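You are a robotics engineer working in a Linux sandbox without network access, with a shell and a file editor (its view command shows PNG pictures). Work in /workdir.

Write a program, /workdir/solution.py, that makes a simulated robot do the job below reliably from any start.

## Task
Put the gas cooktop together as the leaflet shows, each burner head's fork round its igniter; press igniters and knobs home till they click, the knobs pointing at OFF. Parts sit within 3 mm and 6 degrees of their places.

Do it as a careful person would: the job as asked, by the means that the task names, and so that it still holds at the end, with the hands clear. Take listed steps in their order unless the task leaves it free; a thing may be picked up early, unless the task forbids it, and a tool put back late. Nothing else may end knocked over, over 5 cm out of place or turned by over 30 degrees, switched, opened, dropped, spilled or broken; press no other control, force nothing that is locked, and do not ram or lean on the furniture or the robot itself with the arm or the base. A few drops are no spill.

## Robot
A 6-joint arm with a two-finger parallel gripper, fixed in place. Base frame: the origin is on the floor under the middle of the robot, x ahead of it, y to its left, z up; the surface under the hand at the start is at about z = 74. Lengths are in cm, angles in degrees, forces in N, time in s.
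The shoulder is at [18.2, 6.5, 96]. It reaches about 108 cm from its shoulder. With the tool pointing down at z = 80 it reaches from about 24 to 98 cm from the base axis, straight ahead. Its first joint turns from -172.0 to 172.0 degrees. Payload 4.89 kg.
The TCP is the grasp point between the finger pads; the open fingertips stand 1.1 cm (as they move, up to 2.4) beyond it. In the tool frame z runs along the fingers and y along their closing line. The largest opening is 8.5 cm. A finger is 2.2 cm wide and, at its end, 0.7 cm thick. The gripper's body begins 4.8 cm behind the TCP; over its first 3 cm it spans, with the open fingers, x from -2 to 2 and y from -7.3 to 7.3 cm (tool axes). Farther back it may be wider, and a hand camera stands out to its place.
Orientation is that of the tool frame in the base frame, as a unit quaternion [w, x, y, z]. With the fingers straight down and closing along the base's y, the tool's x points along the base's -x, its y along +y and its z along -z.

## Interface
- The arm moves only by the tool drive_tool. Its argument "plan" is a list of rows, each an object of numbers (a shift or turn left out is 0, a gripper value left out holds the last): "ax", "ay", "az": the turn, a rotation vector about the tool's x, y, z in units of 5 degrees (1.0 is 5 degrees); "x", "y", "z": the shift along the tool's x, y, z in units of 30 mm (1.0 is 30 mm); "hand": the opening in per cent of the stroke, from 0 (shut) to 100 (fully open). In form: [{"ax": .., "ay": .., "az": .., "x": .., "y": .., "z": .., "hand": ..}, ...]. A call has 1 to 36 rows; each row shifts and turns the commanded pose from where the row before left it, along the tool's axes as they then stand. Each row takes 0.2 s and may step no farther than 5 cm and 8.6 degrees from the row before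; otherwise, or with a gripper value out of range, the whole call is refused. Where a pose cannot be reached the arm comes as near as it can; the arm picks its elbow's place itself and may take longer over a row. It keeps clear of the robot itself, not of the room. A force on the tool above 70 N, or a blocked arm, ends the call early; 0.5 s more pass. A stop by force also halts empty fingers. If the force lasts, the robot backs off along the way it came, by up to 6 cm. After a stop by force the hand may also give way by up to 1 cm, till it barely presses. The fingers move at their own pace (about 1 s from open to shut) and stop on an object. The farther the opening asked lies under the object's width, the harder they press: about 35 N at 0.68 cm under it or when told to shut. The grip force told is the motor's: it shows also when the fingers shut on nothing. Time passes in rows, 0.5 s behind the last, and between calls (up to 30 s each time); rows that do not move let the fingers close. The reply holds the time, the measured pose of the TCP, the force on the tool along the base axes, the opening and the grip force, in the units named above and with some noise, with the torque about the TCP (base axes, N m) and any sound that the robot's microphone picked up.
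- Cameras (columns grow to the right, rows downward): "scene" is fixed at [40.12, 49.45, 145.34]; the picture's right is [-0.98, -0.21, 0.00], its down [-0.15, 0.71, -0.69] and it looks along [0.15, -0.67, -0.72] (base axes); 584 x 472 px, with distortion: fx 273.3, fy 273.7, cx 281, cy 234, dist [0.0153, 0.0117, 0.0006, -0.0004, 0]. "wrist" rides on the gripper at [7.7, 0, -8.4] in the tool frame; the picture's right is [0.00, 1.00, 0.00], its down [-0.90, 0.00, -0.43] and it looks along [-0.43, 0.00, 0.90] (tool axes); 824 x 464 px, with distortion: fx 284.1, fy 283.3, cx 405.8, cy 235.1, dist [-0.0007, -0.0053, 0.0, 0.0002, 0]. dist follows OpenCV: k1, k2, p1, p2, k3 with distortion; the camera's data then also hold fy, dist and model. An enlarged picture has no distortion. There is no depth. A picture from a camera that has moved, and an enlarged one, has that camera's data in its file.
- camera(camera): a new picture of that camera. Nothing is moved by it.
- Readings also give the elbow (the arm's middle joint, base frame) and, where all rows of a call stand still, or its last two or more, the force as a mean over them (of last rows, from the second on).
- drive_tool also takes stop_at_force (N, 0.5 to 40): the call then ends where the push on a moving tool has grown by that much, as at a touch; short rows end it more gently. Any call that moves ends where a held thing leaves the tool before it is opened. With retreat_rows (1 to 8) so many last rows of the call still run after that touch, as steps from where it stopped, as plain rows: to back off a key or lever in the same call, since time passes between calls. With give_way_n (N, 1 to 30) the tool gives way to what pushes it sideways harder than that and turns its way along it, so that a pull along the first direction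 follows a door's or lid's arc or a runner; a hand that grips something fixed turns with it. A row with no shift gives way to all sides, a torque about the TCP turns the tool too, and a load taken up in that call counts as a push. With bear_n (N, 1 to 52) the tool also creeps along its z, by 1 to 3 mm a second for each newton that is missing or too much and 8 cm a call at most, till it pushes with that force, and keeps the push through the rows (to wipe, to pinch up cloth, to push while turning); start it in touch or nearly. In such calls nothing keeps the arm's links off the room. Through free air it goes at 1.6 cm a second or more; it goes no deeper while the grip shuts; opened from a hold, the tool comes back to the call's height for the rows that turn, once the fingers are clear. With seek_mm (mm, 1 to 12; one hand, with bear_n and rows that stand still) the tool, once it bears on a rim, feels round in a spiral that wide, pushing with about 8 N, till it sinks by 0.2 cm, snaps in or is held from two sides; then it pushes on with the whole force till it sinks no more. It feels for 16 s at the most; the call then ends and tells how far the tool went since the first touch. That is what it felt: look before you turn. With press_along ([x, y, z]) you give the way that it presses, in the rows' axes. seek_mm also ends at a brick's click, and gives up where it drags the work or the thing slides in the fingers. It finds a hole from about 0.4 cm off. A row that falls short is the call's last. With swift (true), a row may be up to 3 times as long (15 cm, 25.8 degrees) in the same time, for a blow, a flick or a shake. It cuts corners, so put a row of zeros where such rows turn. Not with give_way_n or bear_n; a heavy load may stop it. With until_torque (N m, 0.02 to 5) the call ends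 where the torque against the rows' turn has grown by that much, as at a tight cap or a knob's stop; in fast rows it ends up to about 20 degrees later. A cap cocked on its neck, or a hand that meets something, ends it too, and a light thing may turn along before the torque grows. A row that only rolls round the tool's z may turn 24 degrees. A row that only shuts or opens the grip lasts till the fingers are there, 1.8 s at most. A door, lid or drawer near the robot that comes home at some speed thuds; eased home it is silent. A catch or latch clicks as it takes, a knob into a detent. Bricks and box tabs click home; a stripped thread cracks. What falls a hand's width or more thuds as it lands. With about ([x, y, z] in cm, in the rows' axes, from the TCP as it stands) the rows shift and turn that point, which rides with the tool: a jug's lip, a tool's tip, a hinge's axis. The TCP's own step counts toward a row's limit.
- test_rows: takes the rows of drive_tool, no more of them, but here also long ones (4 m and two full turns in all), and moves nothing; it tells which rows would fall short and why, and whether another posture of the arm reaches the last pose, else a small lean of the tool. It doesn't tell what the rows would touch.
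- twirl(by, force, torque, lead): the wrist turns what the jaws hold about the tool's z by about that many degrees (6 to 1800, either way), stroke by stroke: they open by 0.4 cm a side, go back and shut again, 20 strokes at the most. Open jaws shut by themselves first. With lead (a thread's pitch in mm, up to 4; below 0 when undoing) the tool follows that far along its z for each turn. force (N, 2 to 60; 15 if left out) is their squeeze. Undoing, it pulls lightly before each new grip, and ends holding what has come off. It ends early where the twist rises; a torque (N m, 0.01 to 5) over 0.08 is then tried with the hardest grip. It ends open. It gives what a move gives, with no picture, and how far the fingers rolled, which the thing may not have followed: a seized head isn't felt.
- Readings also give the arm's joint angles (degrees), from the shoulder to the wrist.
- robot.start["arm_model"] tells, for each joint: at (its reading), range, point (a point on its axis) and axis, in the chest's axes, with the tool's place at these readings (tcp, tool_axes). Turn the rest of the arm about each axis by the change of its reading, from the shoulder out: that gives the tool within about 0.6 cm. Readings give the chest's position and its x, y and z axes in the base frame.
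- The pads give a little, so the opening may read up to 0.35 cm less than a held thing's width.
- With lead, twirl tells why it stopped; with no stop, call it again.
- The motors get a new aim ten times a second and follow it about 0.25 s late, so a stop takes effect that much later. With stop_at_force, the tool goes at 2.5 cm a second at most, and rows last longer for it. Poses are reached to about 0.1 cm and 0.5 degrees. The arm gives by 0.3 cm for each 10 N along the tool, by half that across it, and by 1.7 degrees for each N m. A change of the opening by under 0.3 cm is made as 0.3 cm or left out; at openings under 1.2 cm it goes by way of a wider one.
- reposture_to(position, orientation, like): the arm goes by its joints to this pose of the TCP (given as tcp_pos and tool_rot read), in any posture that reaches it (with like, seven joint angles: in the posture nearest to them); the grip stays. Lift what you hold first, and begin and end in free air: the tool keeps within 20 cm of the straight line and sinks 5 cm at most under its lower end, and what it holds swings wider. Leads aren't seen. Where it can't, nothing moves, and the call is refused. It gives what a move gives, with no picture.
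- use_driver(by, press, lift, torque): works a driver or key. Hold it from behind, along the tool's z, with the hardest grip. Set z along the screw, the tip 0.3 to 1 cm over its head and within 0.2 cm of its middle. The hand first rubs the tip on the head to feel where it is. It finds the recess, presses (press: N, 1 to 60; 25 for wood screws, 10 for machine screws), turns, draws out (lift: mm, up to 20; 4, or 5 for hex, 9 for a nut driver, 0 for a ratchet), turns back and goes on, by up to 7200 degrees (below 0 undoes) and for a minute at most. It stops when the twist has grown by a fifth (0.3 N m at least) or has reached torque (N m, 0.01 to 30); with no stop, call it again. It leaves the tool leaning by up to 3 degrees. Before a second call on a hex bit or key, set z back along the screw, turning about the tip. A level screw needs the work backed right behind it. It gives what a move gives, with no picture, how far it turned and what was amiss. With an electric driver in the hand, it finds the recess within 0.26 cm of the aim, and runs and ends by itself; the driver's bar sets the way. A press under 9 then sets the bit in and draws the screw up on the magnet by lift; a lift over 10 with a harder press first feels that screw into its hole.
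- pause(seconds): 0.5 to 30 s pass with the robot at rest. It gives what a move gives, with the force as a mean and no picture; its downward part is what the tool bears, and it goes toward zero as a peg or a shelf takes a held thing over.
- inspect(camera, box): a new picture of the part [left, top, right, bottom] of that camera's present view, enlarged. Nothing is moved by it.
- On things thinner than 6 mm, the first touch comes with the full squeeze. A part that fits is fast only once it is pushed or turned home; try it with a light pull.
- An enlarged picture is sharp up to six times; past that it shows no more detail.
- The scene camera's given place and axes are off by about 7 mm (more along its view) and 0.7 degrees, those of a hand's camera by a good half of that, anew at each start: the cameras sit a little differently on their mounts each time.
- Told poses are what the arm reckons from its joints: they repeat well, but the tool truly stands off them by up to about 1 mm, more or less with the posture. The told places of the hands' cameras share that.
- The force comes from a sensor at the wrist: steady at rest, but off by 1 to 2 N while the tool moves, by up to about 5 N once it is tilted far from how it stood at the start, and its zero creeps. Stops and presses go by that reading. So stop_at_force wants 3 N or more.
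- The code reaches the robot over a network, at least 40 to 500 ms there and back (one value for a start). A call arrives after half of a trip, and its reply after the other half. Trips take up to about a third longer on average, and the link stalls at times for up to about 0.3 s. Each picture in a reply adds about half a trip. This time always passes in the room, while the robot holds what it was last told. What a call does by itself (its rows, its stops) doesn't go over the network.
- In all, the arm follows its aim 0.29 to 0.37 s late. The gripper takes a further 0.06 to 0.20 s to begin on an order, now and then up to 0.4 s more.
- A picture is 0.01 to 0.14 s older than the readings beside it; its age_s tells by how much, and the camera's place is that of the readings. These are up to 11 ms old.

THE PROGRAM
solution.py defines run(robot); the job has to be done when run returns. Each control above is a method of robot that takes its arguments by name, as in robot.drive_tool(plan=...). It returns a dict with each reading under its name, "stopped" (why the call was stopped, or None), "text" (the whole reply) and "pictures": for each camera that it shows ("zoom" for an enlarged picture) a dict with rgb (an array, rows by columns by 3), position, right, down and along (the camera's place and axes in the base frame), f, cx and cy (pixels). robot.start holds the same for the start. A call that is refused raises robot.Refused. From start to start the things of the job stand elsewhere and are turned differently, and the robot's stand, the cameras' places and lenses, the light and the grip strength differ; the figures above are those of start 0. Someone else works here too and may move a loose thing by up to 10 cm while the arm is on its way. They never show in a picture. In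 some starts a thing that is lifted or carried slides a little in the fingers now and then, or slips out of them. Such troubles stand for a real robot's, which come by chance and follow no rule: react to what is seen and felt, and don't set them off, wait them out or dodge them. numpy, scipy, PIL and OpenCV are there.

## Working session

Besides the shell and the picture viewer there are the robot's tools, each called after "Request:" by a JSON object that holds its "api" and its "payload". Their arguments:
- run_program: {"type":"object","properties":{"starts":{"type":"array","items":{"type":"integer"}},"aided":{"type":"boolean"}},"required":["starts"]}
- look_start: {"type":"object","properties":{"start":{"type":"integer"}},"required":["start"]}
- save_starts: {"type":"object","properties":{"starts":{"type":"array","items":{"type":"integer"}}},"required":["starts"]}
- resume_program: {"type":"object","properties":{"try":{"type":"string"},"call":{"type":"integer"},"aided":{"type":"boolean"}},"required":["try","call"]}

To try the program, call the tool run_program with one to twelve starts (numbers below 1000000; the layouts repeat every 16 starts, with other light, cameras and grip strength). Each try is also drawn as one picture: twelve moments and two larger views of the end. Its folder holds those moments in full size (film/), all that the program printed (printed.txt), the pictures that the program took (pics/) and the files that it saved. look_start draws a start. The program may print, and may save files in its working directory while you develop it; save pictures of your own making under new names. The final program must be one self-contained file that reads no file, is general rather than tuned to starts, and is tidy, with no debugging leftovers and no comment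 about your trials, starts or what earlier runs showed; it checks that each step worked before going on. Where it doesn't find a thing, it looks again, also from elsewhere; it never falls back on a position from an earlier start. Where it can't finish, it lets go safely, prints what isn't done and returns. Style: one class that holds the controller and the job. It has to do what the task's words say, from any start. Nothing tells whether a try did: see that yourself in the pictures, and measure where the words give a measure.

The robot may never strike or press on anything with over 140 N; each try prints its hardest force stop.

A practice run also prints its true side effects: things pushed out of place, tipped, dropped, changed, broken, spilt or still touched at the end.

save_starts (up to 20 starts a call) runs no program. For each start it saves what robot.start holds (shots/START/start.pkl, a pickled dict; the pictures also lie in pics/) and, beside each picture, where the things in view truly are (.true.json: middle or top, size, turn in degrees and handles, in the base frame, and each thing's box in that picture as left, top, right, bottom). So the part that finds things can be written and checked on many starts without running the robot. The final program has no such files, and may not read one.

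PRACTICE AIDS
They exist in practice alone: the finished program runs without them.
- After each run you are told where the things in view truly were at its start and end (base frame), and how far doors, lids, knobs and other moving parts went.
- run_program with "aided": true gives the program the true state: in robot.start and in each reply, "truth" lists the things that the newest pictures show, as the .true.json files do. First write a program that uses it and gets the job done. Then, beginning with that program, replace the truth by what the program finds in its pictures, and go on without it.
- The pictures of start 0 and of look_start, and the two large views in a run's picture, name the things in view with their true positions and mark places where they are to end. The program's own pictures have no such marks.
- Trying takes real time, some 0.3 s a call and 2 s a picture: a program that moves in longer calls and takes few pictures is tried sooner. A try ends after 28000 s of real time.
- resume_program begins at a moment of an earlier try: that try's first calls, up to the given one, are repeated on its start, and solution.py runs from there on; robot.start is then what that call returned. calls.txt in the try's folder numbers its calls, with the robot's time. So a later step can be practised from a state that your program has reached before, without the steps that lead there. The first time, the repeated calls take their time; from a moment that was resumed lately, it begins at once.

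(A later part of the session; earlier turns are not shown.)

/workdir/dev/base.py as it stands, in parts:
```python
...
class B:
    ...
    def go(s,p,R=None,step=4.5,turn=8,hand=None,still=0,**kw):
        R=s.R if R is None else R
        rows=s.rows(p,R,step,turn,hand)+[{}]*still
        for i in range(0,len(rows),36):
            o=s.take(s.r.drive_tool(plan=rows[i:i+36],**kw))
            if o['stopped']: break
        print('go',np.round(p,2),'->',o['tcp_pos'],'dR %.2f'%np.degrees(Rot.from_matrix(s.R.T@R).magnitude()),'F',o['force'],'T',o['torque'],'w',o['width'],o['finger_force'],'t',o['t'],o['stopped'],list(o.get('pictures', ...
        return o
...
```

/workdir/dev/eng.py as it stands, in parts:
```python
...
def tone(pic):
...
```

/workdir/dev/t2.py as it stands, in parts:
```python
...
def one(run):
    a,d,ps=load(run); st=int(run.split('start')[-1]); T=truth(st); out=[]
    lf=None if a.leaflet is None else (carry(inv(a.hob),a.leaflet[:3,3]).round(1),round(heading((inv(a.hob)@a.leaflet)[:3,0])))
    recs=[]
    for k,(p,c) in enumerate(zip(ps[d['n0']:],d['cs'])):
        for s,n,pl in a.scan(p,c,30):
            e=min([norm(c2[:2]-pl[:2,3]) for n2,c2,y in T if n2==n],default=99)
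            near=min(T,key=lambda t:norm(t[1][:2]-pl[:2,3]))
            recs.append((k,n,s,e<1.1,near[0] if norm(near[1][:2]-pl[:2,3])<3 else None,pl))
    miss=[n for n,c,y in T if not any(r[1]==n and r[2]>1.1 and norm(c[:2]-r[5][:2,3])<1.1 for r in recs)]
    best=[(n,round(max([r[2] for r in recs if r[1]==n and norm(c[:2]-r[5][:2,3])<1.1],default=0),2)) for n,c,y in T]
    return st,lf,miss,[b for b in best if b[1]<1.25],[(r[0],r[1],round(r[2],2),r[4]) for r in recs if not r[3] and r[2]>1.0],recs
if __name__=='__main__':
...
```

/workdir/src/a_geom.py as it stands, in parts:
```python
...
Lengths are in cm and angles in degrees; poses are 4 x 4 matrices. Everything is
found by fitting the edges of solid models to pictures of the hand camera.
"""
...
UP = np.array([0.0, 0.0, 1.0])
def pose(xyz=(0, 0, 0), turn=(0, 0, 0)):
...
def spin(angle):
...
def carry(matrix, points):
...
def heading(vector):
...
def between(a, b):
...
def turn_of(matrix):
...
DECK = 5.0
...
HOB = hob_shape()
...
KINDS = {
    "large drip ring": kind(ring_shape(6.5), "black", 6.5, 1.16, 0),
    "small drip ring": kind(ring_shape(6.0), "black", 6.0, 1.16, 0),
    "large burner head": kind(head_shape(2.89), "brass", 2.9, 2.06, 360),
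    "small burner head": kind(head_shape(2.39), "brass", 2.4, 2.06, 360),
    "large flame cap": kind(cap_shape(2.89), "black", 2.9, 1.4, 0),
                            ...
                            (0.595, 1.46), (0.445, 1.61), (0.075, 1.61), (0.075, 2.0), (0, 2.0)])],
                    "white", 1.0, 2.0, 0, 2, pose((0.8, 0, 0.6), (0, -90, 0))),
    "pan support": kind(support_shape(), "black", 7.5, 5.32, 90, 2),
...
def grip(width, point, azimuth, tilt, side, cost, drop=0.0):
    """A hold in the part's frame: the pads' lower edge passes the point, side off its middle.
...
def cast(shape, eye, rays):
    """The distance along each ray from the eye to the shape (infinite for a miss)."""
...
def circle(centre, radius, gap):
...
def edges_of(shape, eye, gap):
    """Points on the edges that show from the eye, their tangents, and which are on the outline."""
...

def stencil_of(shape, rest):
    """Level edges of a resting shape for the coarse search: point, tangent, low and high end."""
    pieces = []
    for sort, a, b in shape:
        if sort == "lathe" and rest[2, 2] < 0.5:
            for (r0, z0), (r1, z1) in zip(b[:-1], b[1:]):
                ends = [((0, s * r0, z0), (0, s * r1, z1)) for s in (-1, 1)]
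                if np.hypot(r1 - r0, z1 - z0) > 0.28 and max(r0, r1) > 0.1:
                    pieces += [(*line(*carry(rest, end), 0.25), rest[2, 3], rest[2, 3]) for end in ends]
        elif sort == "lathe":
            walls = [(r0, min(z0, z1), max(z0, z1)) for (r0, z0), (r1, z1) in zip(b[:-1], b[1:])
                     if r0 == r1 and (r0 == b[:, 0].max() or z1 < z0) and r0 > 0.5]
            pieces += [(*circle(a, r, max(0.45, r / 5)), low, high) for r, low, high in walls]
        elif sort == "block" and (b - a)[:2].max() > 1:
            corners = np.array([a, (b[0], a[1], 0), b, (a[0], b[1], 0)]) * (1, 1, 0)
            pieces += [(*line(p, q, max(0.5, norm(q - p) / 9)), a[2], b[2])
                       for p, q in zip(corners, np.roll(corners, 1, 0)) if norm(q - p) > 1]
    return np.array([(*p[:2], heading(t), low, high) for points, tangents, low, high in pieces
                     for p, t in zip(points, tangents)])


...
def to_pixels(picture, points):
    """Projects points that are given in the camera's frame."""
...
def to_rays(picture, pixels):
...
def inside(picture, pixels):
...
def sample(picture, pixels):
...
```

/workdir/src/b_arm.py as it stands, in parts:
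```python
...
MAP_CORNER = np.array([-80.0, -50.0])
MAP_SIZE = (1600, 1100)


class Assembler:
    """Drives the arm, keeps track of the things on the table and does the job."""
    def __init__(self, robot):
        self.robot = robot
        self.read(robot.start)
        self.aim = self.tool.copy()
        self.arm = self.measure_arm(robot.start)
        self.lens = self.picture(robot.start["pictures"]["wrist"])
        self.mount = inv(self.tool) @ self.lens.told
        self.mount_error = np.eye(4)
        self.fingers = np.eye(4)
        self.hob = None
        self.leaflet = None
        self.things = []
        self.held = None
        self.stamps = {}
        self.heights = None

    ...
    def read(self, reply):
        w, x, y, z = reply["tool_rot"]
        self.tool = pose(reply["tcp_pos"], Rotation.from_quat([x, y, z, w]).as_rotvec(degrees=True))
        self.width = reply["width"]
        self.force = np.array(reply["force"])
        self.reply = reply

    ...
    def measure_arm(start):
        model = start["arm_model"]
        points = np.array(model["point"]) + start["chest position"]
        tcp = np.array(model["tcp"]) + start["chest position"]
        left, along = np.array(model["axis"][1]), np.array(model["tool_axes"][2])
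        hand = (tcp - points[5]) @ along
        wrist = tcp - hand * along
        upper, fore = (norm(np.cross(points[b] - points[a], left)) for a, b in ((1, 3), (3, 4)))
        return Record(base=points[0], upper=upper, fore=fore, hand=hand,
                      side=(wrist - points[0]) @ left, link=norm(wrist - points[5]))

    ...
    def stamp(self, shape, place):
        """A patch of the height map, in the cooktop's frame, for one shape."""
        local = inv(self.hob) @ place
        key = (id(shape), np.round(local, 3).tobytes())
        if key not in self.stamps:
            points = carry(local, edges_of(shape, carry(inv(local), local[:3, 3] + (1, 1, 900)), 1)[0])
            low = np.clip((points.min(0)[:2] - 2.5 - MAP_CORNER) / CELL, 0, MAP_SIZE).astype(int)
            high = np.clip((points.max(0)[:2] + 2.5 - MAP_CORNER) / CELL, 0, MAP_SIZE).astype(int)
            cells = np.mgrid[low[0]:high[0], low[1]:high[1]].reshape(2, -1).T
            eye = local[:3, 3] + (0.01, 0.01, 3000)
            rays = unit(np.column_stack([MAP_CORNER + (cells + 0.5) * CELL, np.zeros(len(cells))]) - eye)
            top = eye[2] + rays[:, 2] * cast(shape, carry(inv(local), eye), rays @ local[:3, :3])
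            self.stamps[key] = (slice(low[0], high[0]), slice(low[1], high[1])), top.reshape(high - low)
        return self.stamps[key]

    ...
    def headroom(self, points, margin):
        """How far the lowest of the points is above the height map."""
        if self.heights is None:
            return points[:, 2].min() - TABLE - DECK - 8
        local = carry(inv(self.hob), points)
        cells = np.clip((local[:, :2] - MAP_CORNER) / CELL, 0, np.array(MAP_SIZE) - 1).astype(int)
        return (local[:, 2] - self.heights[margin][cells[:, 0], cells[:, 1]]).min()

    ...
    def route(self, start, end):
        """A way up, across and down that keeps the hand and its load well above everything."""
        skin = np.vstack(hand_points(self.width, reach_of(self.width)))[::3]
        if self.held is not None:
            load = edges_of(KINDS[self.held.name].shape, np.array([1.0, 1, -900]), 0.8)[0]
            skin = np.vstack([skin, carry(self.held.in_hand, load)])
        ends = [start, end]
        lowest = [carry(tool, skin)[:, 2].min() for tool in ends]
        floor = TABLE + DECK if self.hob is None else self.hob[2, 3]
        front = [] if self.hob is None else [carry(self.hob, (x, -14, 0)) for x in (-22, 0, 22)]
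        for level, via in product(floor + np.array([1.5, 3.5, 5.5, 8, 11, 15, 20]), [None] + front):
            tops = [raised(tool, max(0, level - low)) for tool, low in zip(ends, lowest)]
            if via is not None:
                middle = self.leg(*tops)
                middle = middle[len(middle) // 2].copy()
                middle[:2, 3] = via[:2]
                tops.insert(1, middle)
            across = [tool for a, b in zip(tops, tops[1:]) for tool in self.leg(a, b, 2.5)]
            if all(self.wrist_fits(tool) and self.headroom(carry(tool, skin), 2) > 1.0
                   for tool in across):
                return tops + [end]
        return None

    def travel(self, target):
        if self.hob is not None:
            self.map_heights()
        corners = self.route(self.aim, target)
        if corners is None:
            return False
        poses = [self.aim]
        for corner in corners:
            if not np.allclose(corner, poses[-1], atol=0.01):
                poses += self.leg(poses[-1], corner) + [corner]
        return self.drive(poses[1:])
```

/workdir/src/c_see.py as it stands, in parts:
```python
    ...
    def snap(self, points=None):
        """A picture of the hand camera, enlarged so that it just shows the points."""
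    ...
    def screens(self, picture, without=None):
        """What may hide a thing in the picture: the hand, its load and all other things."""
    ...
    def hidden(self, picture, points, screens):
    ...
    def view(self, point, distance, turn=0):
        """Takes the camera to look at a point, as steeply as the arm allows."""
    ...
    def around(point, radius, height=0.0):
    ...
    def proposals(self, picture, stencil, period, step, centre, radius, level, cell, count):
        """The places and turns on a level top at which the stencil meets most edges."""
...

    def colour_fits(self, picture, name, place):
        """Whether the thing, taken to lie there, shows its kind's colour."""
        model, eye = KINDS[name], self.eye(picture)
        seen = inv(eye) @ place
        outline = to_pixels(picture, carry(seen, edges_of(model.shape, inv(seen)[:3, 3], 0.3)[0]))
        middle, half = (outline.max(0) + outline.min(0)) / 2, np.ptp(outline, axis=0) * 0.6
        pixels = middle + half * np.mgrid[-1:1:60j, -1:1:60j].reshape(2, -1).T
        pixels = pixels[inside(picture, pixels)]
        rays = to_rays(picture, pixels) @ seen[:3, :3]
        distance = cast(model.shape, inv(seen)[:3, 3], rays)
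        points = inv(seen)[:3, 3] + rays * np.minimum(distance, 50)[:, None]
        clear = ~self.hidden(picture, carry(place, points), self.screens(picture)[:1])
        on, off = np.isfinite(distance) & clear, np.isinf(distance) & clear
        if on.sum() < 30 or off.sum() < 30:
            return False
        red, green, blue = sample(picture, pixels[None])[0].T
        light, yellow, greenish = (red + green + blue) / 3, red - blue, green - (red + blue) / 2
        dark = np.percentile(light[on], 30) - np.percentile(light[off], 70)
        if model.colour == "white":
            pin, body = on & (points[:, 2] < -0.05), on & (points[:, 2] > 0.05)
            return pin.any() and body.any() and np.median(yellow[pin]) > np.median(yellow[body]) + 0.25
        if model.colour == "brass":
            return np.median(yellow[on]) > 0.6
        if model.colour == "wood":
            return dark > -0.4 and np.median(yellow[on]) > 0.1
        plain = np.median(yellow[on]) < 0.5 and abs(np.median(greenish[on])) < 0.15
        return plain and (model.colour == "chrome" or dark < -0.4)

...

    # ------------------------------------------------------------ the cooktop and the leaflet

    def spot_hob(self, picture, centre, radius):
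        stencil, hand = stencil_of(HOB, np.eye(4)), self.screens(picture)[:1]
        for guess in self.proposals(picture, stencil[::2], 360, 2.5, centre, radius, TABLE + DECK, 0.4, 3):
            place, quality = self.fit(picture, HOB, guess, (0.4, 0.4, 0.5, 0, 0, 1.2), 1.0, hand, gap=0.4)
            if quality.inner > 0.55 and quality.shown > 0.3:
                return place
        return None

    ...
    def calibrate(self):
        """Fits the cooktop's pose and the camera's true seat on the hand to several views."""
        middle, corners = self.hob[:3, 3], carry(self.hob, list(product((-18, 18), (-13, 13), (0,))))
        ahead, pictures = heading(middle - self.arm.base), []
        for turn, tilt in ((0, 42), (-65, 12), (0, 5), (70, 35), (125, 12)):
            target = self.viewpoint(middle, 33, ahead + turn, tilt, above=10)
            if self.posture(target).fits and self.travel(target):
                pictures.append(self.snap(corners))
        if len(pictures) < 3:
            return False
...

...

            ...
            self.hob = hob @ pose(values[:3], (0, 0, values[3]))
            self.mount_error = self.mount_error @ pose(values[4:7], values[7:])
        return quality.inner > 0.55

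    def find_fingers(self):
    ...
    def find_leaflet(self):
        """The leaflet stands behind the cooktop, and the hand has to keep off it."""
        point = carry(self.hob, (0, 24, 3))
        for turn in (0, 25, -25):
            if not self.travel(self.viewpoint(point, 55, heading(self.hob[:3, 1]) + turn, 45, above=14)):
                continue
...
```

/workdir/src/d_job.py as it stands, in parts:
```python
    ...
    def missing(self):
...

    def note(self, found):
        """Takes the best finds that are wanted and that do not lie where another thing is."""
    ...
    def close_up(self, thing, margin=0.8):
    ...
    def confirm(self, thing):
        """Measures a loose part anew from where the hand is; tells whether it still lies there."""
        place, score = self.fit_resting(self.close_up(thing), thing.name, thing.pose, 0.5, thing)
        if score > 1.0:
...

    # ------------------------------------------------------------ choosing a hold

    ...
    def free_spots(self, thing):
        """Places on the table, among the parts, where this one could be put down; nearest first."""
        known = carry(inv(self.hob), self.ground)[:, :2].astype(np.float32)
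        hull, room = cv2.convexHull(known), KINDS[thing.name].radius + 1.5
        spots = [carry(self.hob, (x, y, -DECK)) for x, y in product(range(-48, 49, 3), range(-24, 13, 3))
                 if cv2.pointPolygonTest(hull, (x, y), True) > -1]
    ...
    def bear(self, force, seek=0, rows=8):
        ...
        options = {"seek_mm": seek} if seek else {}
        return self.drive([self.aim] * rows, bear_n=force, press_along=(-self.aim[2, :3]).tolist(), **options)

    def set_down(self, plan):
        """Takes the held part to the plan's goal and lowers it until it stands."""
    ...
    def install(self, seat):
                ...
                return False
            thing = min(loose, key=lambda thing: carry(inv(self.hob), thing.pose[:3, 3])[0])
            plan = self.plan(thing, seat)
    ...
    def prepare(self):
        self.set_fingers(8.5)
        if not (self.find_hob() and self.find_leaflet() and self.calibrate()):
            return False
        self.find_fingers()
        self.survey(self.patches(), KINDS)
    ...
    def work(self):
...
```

View /workdir/v/a.png

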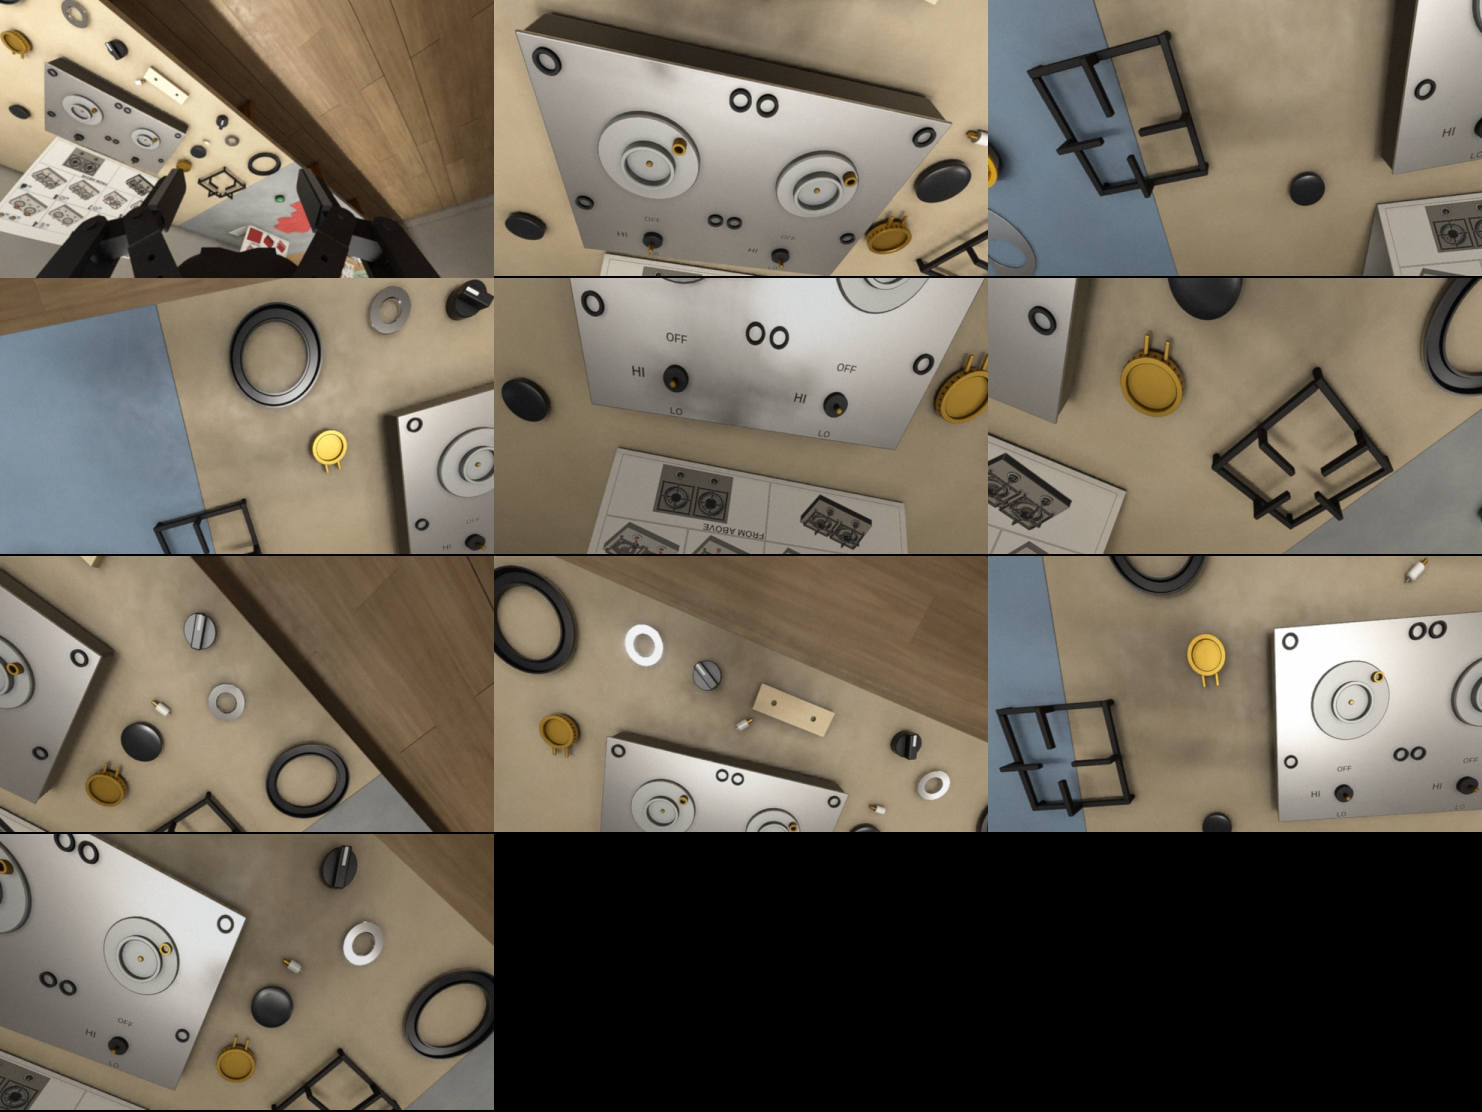

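```bash
cd /workdir
python3 - <<'E'
import re
s=open('src/a_geom.py').read()
s=s.replace('pose((0.8, 0, 0.6), (0, -90, 0))','pose((-0.45, 0, 0.6), (0, -90, 0))')
old=s[s.index('def stencil_of'):s.index('        elif sort == "lathe":\n            walls')]
s=s.replace(old+'        elif sort == "lathe":','''def stencil_of(shape):
    """Level edges of an upright shape for the coarse search: point, tangent, low and high end."""
    pieces = []
    for sort, a, b in shape:
        if sort == "lathe":''')
s+='''

def brass_specks(picture, scale):
    """The middles of small yellow patches; scale is in pixels to the cm."""
    yellow = picture.tone[..., 0] - picture.tone[..., 2]
    size = 2 * int(0.8 * scale) + 1
    speck = cv2.morphologyEx(yellow, cv2.MORPH_TOPHAT, np.ones((size, size), np.uint8))
    _, _, stats, middles = cv2.connectedComponentsWithStats(((speck > 0.33) & (yellow > 0.5)).astype(np.uint8))
    area = stats[:, cv2.CC_STAT_AREA] / scale ** 2
    return middles[(area > 0.12) & (area < 1.3)]
'''
open('src/a_geom.py','w').write(s)

s=open('src/b_arm.py').read()
s=s.replace("        self.hob = None\n","        self.hob = None\n        self.bench = None\n")
s=s.replace("in the cooktop's frame, for one shape","in the bench's frame, for one shape")
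s=s.replace("local = inv(self.hob) @ place","local = inv(self.bench) @ place").replace("local = carry(inv(self.hob), points)","local = carry(inv(self.bench), points)")
s=s.replace("[carry(self.hob, (x, -14, 0)) for x","[carry(self.bench, (x, -14, 0)) for x")
open('src/b_arm.py','w').write(s)

s=open('src/c_see.py').read()
a=s.index('    def colour_fits'); b=s.index('    # ------------------------------------------------------------ the cooktop and the leaflet')
s=s[:a]+'''    def pins(self, picture, level):
        """The places on a level top at which an igniter's brass pin may lie."""
        eye = self.eye(picture)
        height = eye[2, 3] - level - 0.6
        middle = eye[:3, :3] @ to_rays(picture, picture.size / 2)[0]
        specks = brass_specks(picture, picture.focal[0] * -middle[2] / height)
        rays = to_rays(picture, specks) @ eye[:3, :3].T if len(specks) else []
        return [pose((*(eye[:2, 3] - ray[:2] / ray[2] * height), level)) for ray in rays if ray[2] < -0.3]

    def colour_fits(self, picture, name, place):
        """Whether the thing, taken to lie there, shows its kind's colour."""
        model, eye = KINDS[name], self.eye(picture)
        seen = inv(eye) @ place
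        outline = to_pixels(picture, carry(seen, edges_of(model.shape, inv(seen)[:3, 3], 0.3)[0]))
        middle, half = (outline.max(0) + outline.min(0)) / 2, np.ptp(outline, axis=0) * 0.6
        pixels = middle + half * np.mgrid[-1:1:60j, -1:1:60j].reshape(2, -1).T
        pixels = pixels[inside(picture, pixels)]
        if len(pixels) < 100:
            return False
        rays = to_rays(picture, pixels) @ seen[:3, :3]
        distance = cast(model.shape, inv(seen)[:3, 3], rays)
        points = inv(seen)[:3, 3] + rays * np.minimum(distance, 50)[:, None]
        clear = ~self.hidden(picture, carry(place, points), self.screens(picture)[:1])
        on, off = np.isfinite(distance) & clear, np.isinf(distance) & clear
        if on.sum() < 30 or off.sum() < 30:
            return False
        red, green, blue = sample(picture, pixels[None])[0].T
        light, yellow, greenish = (red + green + blue) / 3, red - blue, green - (red + blue) / 2
        dark = np.percentile(light[on], 10) - np.percentile(light[off], 70)
        if model.colour == "white":
            pin, body = on & (points[:, 2] < -0.05), on & (points[:, 2] > 0.05)
            return (pin.any() and body.any() and np.median(yellow[body]) < 0.5
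                    and np.median(yellow[pin]) > np.median(yellow[body]) + 0.25
                    and np.median(light[body]) > np.median(light[pin]))
        if model.colour == "brass":
            return np.median(yellow[on]) > 0.6
        if model.colour == "wood":
            return np.median(light[on]) > np.median(light[off]) - 0.2 and np.median(yellow[on]) > 0.05
        plain = np.median(yellow[on]) < 0.5 and abs(np.median(greenish[on])) < 0.15
        return plain and (model.colour == "chrome" or dark < -0.2)

    def mark_shows(self, picture, place):
        """How much brighter a knob's fin is where its mark should be than at its other end."""
        seen = inv(self.eye(picture)) @ place
        grid = np.array([(x, y, 2.985) for x in (-0.36, 0, 0.36) for y in np.linspace(0.5, 1.5, 6)])
        stripes = []
        for end in (1, -1):
            light = sample(picture, to_pixels(picture, carry(seen, grid * (1, end, 1)))[None])
            left, middle, right = light.mean(-1).reshape(3, -1)
            stripes.append(np.median(middle - (left + right) / 2))
        return stripes[0] - stripes[1]

    def fit_resting(self, picture, name, guess, reach, thing=None):
        """Fits a thing that rests on a level top; returns its pose and a score from 0 to 2."""
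        model = KINDS[name]
        turning = model.period > 0 or guess[2, 2] < 0.5
        spread = (reach / 2, reach / 2, 0.04, 0, 0, min(8, 25 * reach / model.radius) * turning)
        place, quality = self.fit(picture, model.shape, guess, spread, reach, self.screens(picture, thing),
                                  gap=0.04 * model.radius + 0.03)
        if name == "knob" and self.mark_shows(picture, place) < -0.05:
            place = place @ spin(180)
        plausible = quality.outline > 0.3 and quality.shown > 0.45 and self.colour_fits(picture, name, place)
        return place, (quality.outline + quality.inner) * plausible

    def scan(self, picture, centre, radius, names, level):
        """What the picture seems to show lying at that level, as (score, name, pose)."""
        found = []
        for name in names:
            model = KINDS[name]
            if name == "igniter":
                guesses = [pin @ spin(turn) @ model.rest for pin in self.pins(picture, level)
                           if self.vacant(pin, 0.3) for turn in range(0, 360, 24)]
                guesses = [guess for guess in guesses if self.colour_fits(picture, name, guess)]
            else:
                guesses = self.proposals(picture, stencil_of(model.shape), model.period,
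                                         3 if name in ("pan support", "holder") else 12,
                                         centre, radius, level, 0.2, model.count + 4)
            for guess in guesses:
                if self.vacant(guess, model.radius):
                    place, score = self.fit_resting(picture, name, guess, 0.5)
                    if score > 1.05:
                        found.append((score, name, place))
        return found

    def vacant(self, place, radius):
        """Whether a thing could lie there: not within the cooktop, and not where another is known."""
        x, y, z = carry(inv(self.hob), place[:3, 3])
        return (not (z < -1 and abs(x) < 17 and abs(y) < 12.2)
                and all(norm(thing.pose[:3, 3] - place[:3, 3]) > 0.7 * (radius + KINDS[thing.name].radius)
                        for thing in self.things if thing is not self.held))

'''+s[b:]
s=s.replace("stencil_of(HOB, np.eye(4))","stencil_of(HOB)")
s=s.replace('''                if self.hob is not None:
                    return True
''','''                if self.hob is not None:
                    away = self.hob[:3, 3] - self.arm.base
                    self.bench = min((self.hob @ spin(turn) for turn in (0, 90, 180, 270)),
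                                     key=lambda frame: between(frame[:3, 1], away))
                    return True
''')
s=s.replace("point = carry(self.hob, (0, 24, 3))","point = carry(self.bench, (0, 24, 3))").replace("heading(self.hob[:3, 1]) + turn","heading(self.bench[:3, 1]) + turn")
s=s.replace('''            self.mount_error = self.mount_error @ pose(values[4:7], values[7:])
''','''            self.mount_error = self.mount_error @ pose(values[4:7], values[7:])
        self.bench[2, 3] = self.hob[2, 3]
''')
open('src/c_see.py','w').write(s)

s=open('src/d_job.py').read()
a=s.index('    def note('); b=s.index('    # ------------------------------------------------------------ choosing a hold')
s=s[:a]+'''    def close_up(self, name, place, margin=0.8):
        points = carry(place, edges_of(KINDS[name].shape, np.array([1.0, 1, 900]), 1)[0])
        return self.snap(np.vstack([points + margin * step for step in (*np.eye(3), *-np.eye(3))]))

    def note(self, found):
        """Has a closer look at each find and keeps those that bear it."""
        found = sorted(found, key=lambda entry: -entry[0])
        while found:
            _, name, place = found[0]
            near = [norm(entry[2][:3, 3] - place[:3, 3]) < 1.2 for entry in found]
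            rivals = {entry[1]: entry[2] for entry, close in zip(found[::-1], near[::-1]) if close}
            found = [entry for entry, close in zip(found, near) if not close]
            if not self.vacant(place, KINDS[name].radius) or not set(rivals) & set(self.missing()):
                continue
            picture = self.close_up(name, place, 1.3)
            fits = {name: self.fit_resting(picture, name, place, 0.4) for name, place in rivals.items()}
            name = max(fits, key=lambda name: fits[name][1])
            if fits[name][1] > SURE and name in self.missing():
                self.things.append(Record(name=name, pose=fits[name][0], seat=None))

    def survey(self, points, wanted):
        """Looks at one patch of the table after another until the wanted kinds are all there."""
        for point in points:
            if not set(wanted) & set(self.missing()):
                break
            if self.view(point, 42):
                self.note(self.scan(self.snap(self.around(point, 19)), point, 30, KINDS, point[2]))
        return not set(wanted) & set(self.missing())

    def patches(self):
        spots = ((0, -19), (-36, -12), (-36, 14), (36, -12), (36, 14), (0, 18), (22, 2), (-22, 2),
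                 (-52, 0), (-20, -22), (20, -22), (52, 0), (52, 24), (22, 26), (-22, 26), (-52, 24))
        return [carry(self.bench, (x, y, -DECK)) for x, y in spots]

    def forget(self, thing):
        self.things = [other for other in self.things if other is not thing]

    def confirm(self, thing):
        """Measures a loose part anew from where the hand is; tells whether it still lies there."""
        picture = self.close_up(thing.name, thing.pose)
        place, score = self.fit_resting(picture, thing.name, thing.pose, 0.5, thing)
        if score > SURE:
            thing.pose = place
        return score > SURE

'''+s[b:]
s=s.replace("self.close_up(thing)","self.close_up(thing.name, thing.pose)")
s=s.replace("known = carry(inv(self.hob), self.ground)","known = carry(inv(self.bench), self.ground)").replace("spots = [carry(self.hob, (x, y, -DECK)) for x, y in product","spots = [carry(self.bench, (x, y, -DECK)) for x, y in product")
s=s.replace("key=lambda thing: carry(inv(self.hob), thing.pose[:3, 3])[0])","key=lambda thing: norm((thing.pose - self.hob @ seat.place)[:3, 3]))")
open('src/d_job.py','w').write(s)
s=open('src/b_arm.py').read()
s=s.replace("MAP_SIZE = (1600, 1100)\n","MAP_SIZE = (1600, 1100)\nSURE = 1.2\n")
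open('src/b_arm.py','w').write(s)
E
cat > dev/hook_dbg.py <<'E'


import time as _t, pickle as _pk, builtins as _b
np.set_printoptions(precision=2,suppress=True,linewidth=170)
_log=open('log.txt','w')
def _p(*a): _b.print(*a,file=_log,flush=True)
def _ps(m): return '(%.2f %.2f %.2f|%.1f %.1f %.1f)'%(*m[:3,3],*turn_of(m))
class _Rob:
    def __init__(s,r): s._r=r; s.n=0; s.start=r.start; s.Refused=r.Refused; s.pics=0
    def __getattr__(s,k):
        f=getattr(s._r,k)
        def g(**kw):
            s.n+=1; o=f(**kw); s.last=o
            if k not in('camera','inspect'):
                x={a:b for a,b in o.items() if a not in('t','tcp_pos','tool_rot','force','torque','width','finger_force','joint angles','elbow','chest position','chest axes','stopped','text','pictures','truth')}
                opt={a:(np.round(b,2).tolist() if a=='press_along' else b) for a,b in kw.items() if a!='plan'}
                if o.get('stopped') or x or opt: _p('   #%d'%s.n,opt,'stop:',o.get('stopped'),'F',o['force'],'T',o['torque'],'w',o['width'],'z',o['tcp_pos'][2],x)
            return o
        return g
class Dev(Assembler):
    def picture(self,data):
        p=Assembler.picture(data); p.rgb=data['rgb']; p.n=getattr(self.robot,'n',0); return p
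    def fit(self,picture,shape,guess,spread,reach,screens,frame=None,gap=0.15):
        place,q=super().fit(picture,shape,guess,spread,reach,screens,frame,gap)
        if not self.quiet:
            name=next((n for n,m in KINDS.items() if m.shape is shape),'hob' if shape is HOB else '?')
            _p('   fit#%d %s d=%s o%.2f i%.2f s%.2f'%(picture.n,name,_ps(inv(guess)@place),q.outline,q.inner,q.shown))
            im=np.ascontiguousarray(picture.rgb).copy(); seen=inv(self.eye(picture))@place
            pts=edges_of(shape,inv(seen)[:3,3],gap)[0]; pts=pts[~self.hidden(picture,carry(place,pts),screens)]
            for u,v in to_pixels(picture,carry(seen,pts)):
                if 0<=u<im.shape[1] and 0<=v<im.shape[0]: cv2.circle(im,(int(round(u)),int(round(v))),1,(255,0,255),-1)
            cv2.imwrite('fit%03d.jpg'%picture.n,im[...,::-1])
            d={k:v for k,v in vars(picture).items() if k not in('tone','edges','layers')}
            _pk.dump(dict(pic=d,name=name,guess=guess,place=place,spread=spread,reach=reach,screens=screens,frame=frame,gap=gap,me=self.mount_error,fingers=self.fingers,hob=self.hob),open('fit%03d_%s.pkl'%(picture.n,name.replace(' ','_')),'wb'))
        return place,q
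    quiet=False
def _wrap(name,fmt=None,quiet=False):
    f=getattr(Assembler,name)
    def g(self,*a,**k):
        old=self.quiet; self.quiet=old or quiet
        r=f(self,*a,**k); self.quiet=old
        if fmt: _p('#%d %s %s'%(self.robot.n,name,fmt(self,r,*a,**k)))
        return r
    setattr(Dev,name,g)
_rel=lambda s,m:_ps(inv(s.hob)@m)
_wrap('scan',lambda s,r,*a:[(round(x[0],2),x[1]) for x in r],True)
_wrap('find_hob',lambda s,r:r,True); _wrap('find_leaflet',lambda s,r:r and _ps(inv(s.bench)@s.leaflet),True)
_wrap('calibrate',lambda s,r:(r,_ps(s.hob),_ps(s.mount_error))); _wrap('find_fingers',lambda s,r:_ps(s.fingers))
_wrap('note',lambda s,r,f:'missing %s'%s.missing())
_wrap('plan',lambda s,r,t,seat:'%s at %s cost %.1f '%(t.name,_rel(s,t.pose),r.cost)+('' if r.cost==np.inf else 'tilt %.0f->%.0f open %.1f %s'%(between((t.pose@spin(r.source.turn)@r.source.grip.tool)[:3,2],-UP),between((r.goal@spin(r.target.turn)@r.source.grip.tool)[:3,2],-UP),r.source.opening,'seat' if r.seat else 'STAGE '+_rel(s,r.goal))))
_wrap('take',lambda s,r,*a:(r,'w',s.width))
_wrap('set_down',lambda s,r,*a:r)
_wrap('let_go',lambda s,r,*a:'')
_wrap('seated',lambda s,r,t:r)
_wrap('install',lambda s,r,seat:'==== %s %s %s t=%.0f cpu=%.0f'%(seat.size,seat.name,r,s.reply['t'],_t.process_time()))
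_bear=Assembler.bear
def _bear2(self,*a,**k):
    z=self.tool[2,3]; r=_bear(self,*a,**k); _p('   bear',a,k,'sank %.2f'%(z-self.tool[2,3]),'part',_rel(self,self.tool@self.held.in_hand) if self.held else '', '|',' '.join(self.reply['text'].split())[:300]); return r
Dev.bear=_bear2
_lg=Dev.let_go
def _lg2(self,*a):
    _p('   release part at',_rel(self,self.tool@self.held.in_hand),'F',self.force,'w',self.width); return _lg(self,*a)
Dev.let_go=_lg2
def run(robot):
    a=Dev(_Rob(robot))
    try: a.work()
    finally:
        if a.hob is not None and a.held is None:
            a.view(a.hob[:3,3],38); a.snap(a.around(a.hob[:3,3],18))
E
dev/build.sh hook_dbg; cd dev; sed -i 's/a.hob=d\[.hob.\];/a.hob=d["hob"]; a.bench=min((a.hob@spin(t) for t in (0,90,180,270)),key=lambda f:between(f[:3,1],a.hob[:3,3]-a.arm.base));/' off.py; sed -i 's/a.scan(p,c,30)/a.scan(p,c,30,KINDS,a.hob[2,3]-5)/; s/e<1.1,/e<1.4,/; s/<1.1 for r/<1.4 for r/; s/<1.1\],default/<1.4],default/; s/b\[1\]<1.25/b[1]<1.45/; s/r\[2\]>1.0\]/r[2]>1.4]/' t2.py;  time OMP_NUM_THREADS=1 python3 t2.py ../runs/012_start[15678]
```

```text
1
   (array([-5.9, 18.4, -4.6]), 0)
   []
   []
   [(2, 'small flame cap', (1.46), 'bezel'), (2, 'holder', (2.0), None), (4, 'small flame cap', (1.59), 'bezel'), (7, 'small flame cap', (1.64), 'bezel')]
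5
   (array([-2.5, 27.4, -5.3]), -7)
   ['igniter']
   [('large drip ring', (1.39)), ('small drip ring', (1.17)), ('igniter', 0)]
   [(0, 'small flame cap', (1.62), 'bezel'), (2, 'small flame cap', (1.45), 'bezel'), (2, 'holder', (1.93), None), (3, 'small flame cap', (1.75), 'bezel'), (7, 'small flame cap', (1.46), 'bezel')]
6
   (array([ 0.1, 19.2, -4.9]), 13)
   []
   [('igniter', (1.42))]
   [(2, 'holder', (1.85), None), (6, 'small flame cap', (1.53), 'bezel'), (7, 'small flame cap', (1.64), 'bezel'), (7, 'holder', (1.95), None)]
7
   (array([ 1.2, 23.6, -5.4]), 2)
   []
   []
   [(0, 'small flame cap', (1.69), 'bezel'), (2, 'small flame cap', (1.41), 'bezel'), (2, 'holder', (1.75), None), (3, 'small flame cap', (1.67), 'bezel'), (5, 'small burner head', (1.46), 'large burner head'), (6, 'small flame cap', (1.64), 'bezel'), (6, 'holder', (1.61), None), (7, 'small flame cap', (1.69), 'bezel')]
8
   (array([-1. , 18.4, -5.2]), 4)
   []
   [('small drip ring', (1.31))]
   [(0, 'small flame cap', (1.65), 'bezel'), (3, 'small flame cap', (1.64), 'bezel'), (7, 'small flame cap', (1.45), 'bezel')]
real	1m30.167s
user	2m33.011s
sys	0m1.571s
```

Request:
{"api": "run_program", "payload": {"starts": [0]}}

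```text
start 0: the program ran to its end; ended at 269 s after 158 calls; force stops 0; side effects: none; picture: runs/013_start0/film.png
truly, at the start (base frame, cm): two-burner cooktop body middle [65.8, -28.5, 77.6], turned -135.0 degrees; large drip ring middle [82.5, 16.3, 74.6], turned -15.0 degrees; large burner head middle [83.6, -6.7, 75.0], turned 146.0 degrees; large flame cap middle [68.0, 9.8, 74.7], turned -135.0 degrees; pan support middle [96.0, -0.4, 76.7], turned 44.0 degrees; chrome bezel middle [71.9, 0.1, 74.4], turned 148.0 degrees; small drip ring middle [21.6, -38.8, 74.6], turned 72.0 degrees; small burner head middle [58.1, -52.7, 75.0], turned 33.0 degrees; small flame cap middle [52.2, -47.5, 74.7], turned -17.0 degrees; pan support middle [36.6, -54.1, 76.7], turned 87.0 degrees; chrome bezel middle [39.4, -34.5, 74.4], turned 5.0 degrees; gas knob middle [65.6, -3.8, 75.5], turned 21.0 degrees; white igniter middle [56.9, -13.1, 74.6], turned -63.0 degrees; gas knob middle [46.9, -22.9, 75.5], turned -40.0 degrees; white igniter middle [53.7, -15.2, 74.6], turned 155.0 degrees; igniter holder middle [50.7, -9.5, 74.8], turned -135.0 degrees
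truly, at the end (base frame, cm): two-burner cooktop body middle [65.8, -28.5, 77.6], turned -135.0 degrees; large drip ring middle [74.2, -25.3, 79.6], turned -45.0 degrees; large burner head middle [74.2, -25.9, 81.0], turned -90.0 degrees; large flame cap middle [68.0, 9.8, 74.7], turned -135.0 degrees; pan support middle [96.0, -0.4, 76.7], turned 44.0 degrees; chrome bezel middle [71.9, 0.1, 74.4], turned 148.0 degrees; small drip ring middle [62.6, -37.0, 79.6], turned 117.0 degrees; small burner head middle [45.4, -45.6, 76.0], turned 92.0 degrees; small flame cap middle [52.2, -47.5, 74.7], turned -17.0 degrees; pan support middle [36.6, -54.1, 76.7], turned 87.0 degrees; chrome bezel middle [39.4, -34.5, 74.4], turned 5.0 degrees; gas knob middle [65.6, -3.8, 75.5], turned 21.0 degrees; white igniter middle [74.2, -29.1, 81.4], turned -88.0 degrees; gas knob middle [46.9, -22.9, 75.5], turned -40.0 degrees; white igniter middle [62.7, -40.2, 81.5], turned -121.0 degrees; gas cooktop leaflet middle [91.5, -45.0, 87.3], turned -117.0 degrees
truly, parts that move: red mailer right inner wall turns from 90 (shut) to 0 (open) degrees: 0 at the start, 0 to 0 on the way, 0 at the end
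Not done from here on: small burner head of the small burner
```

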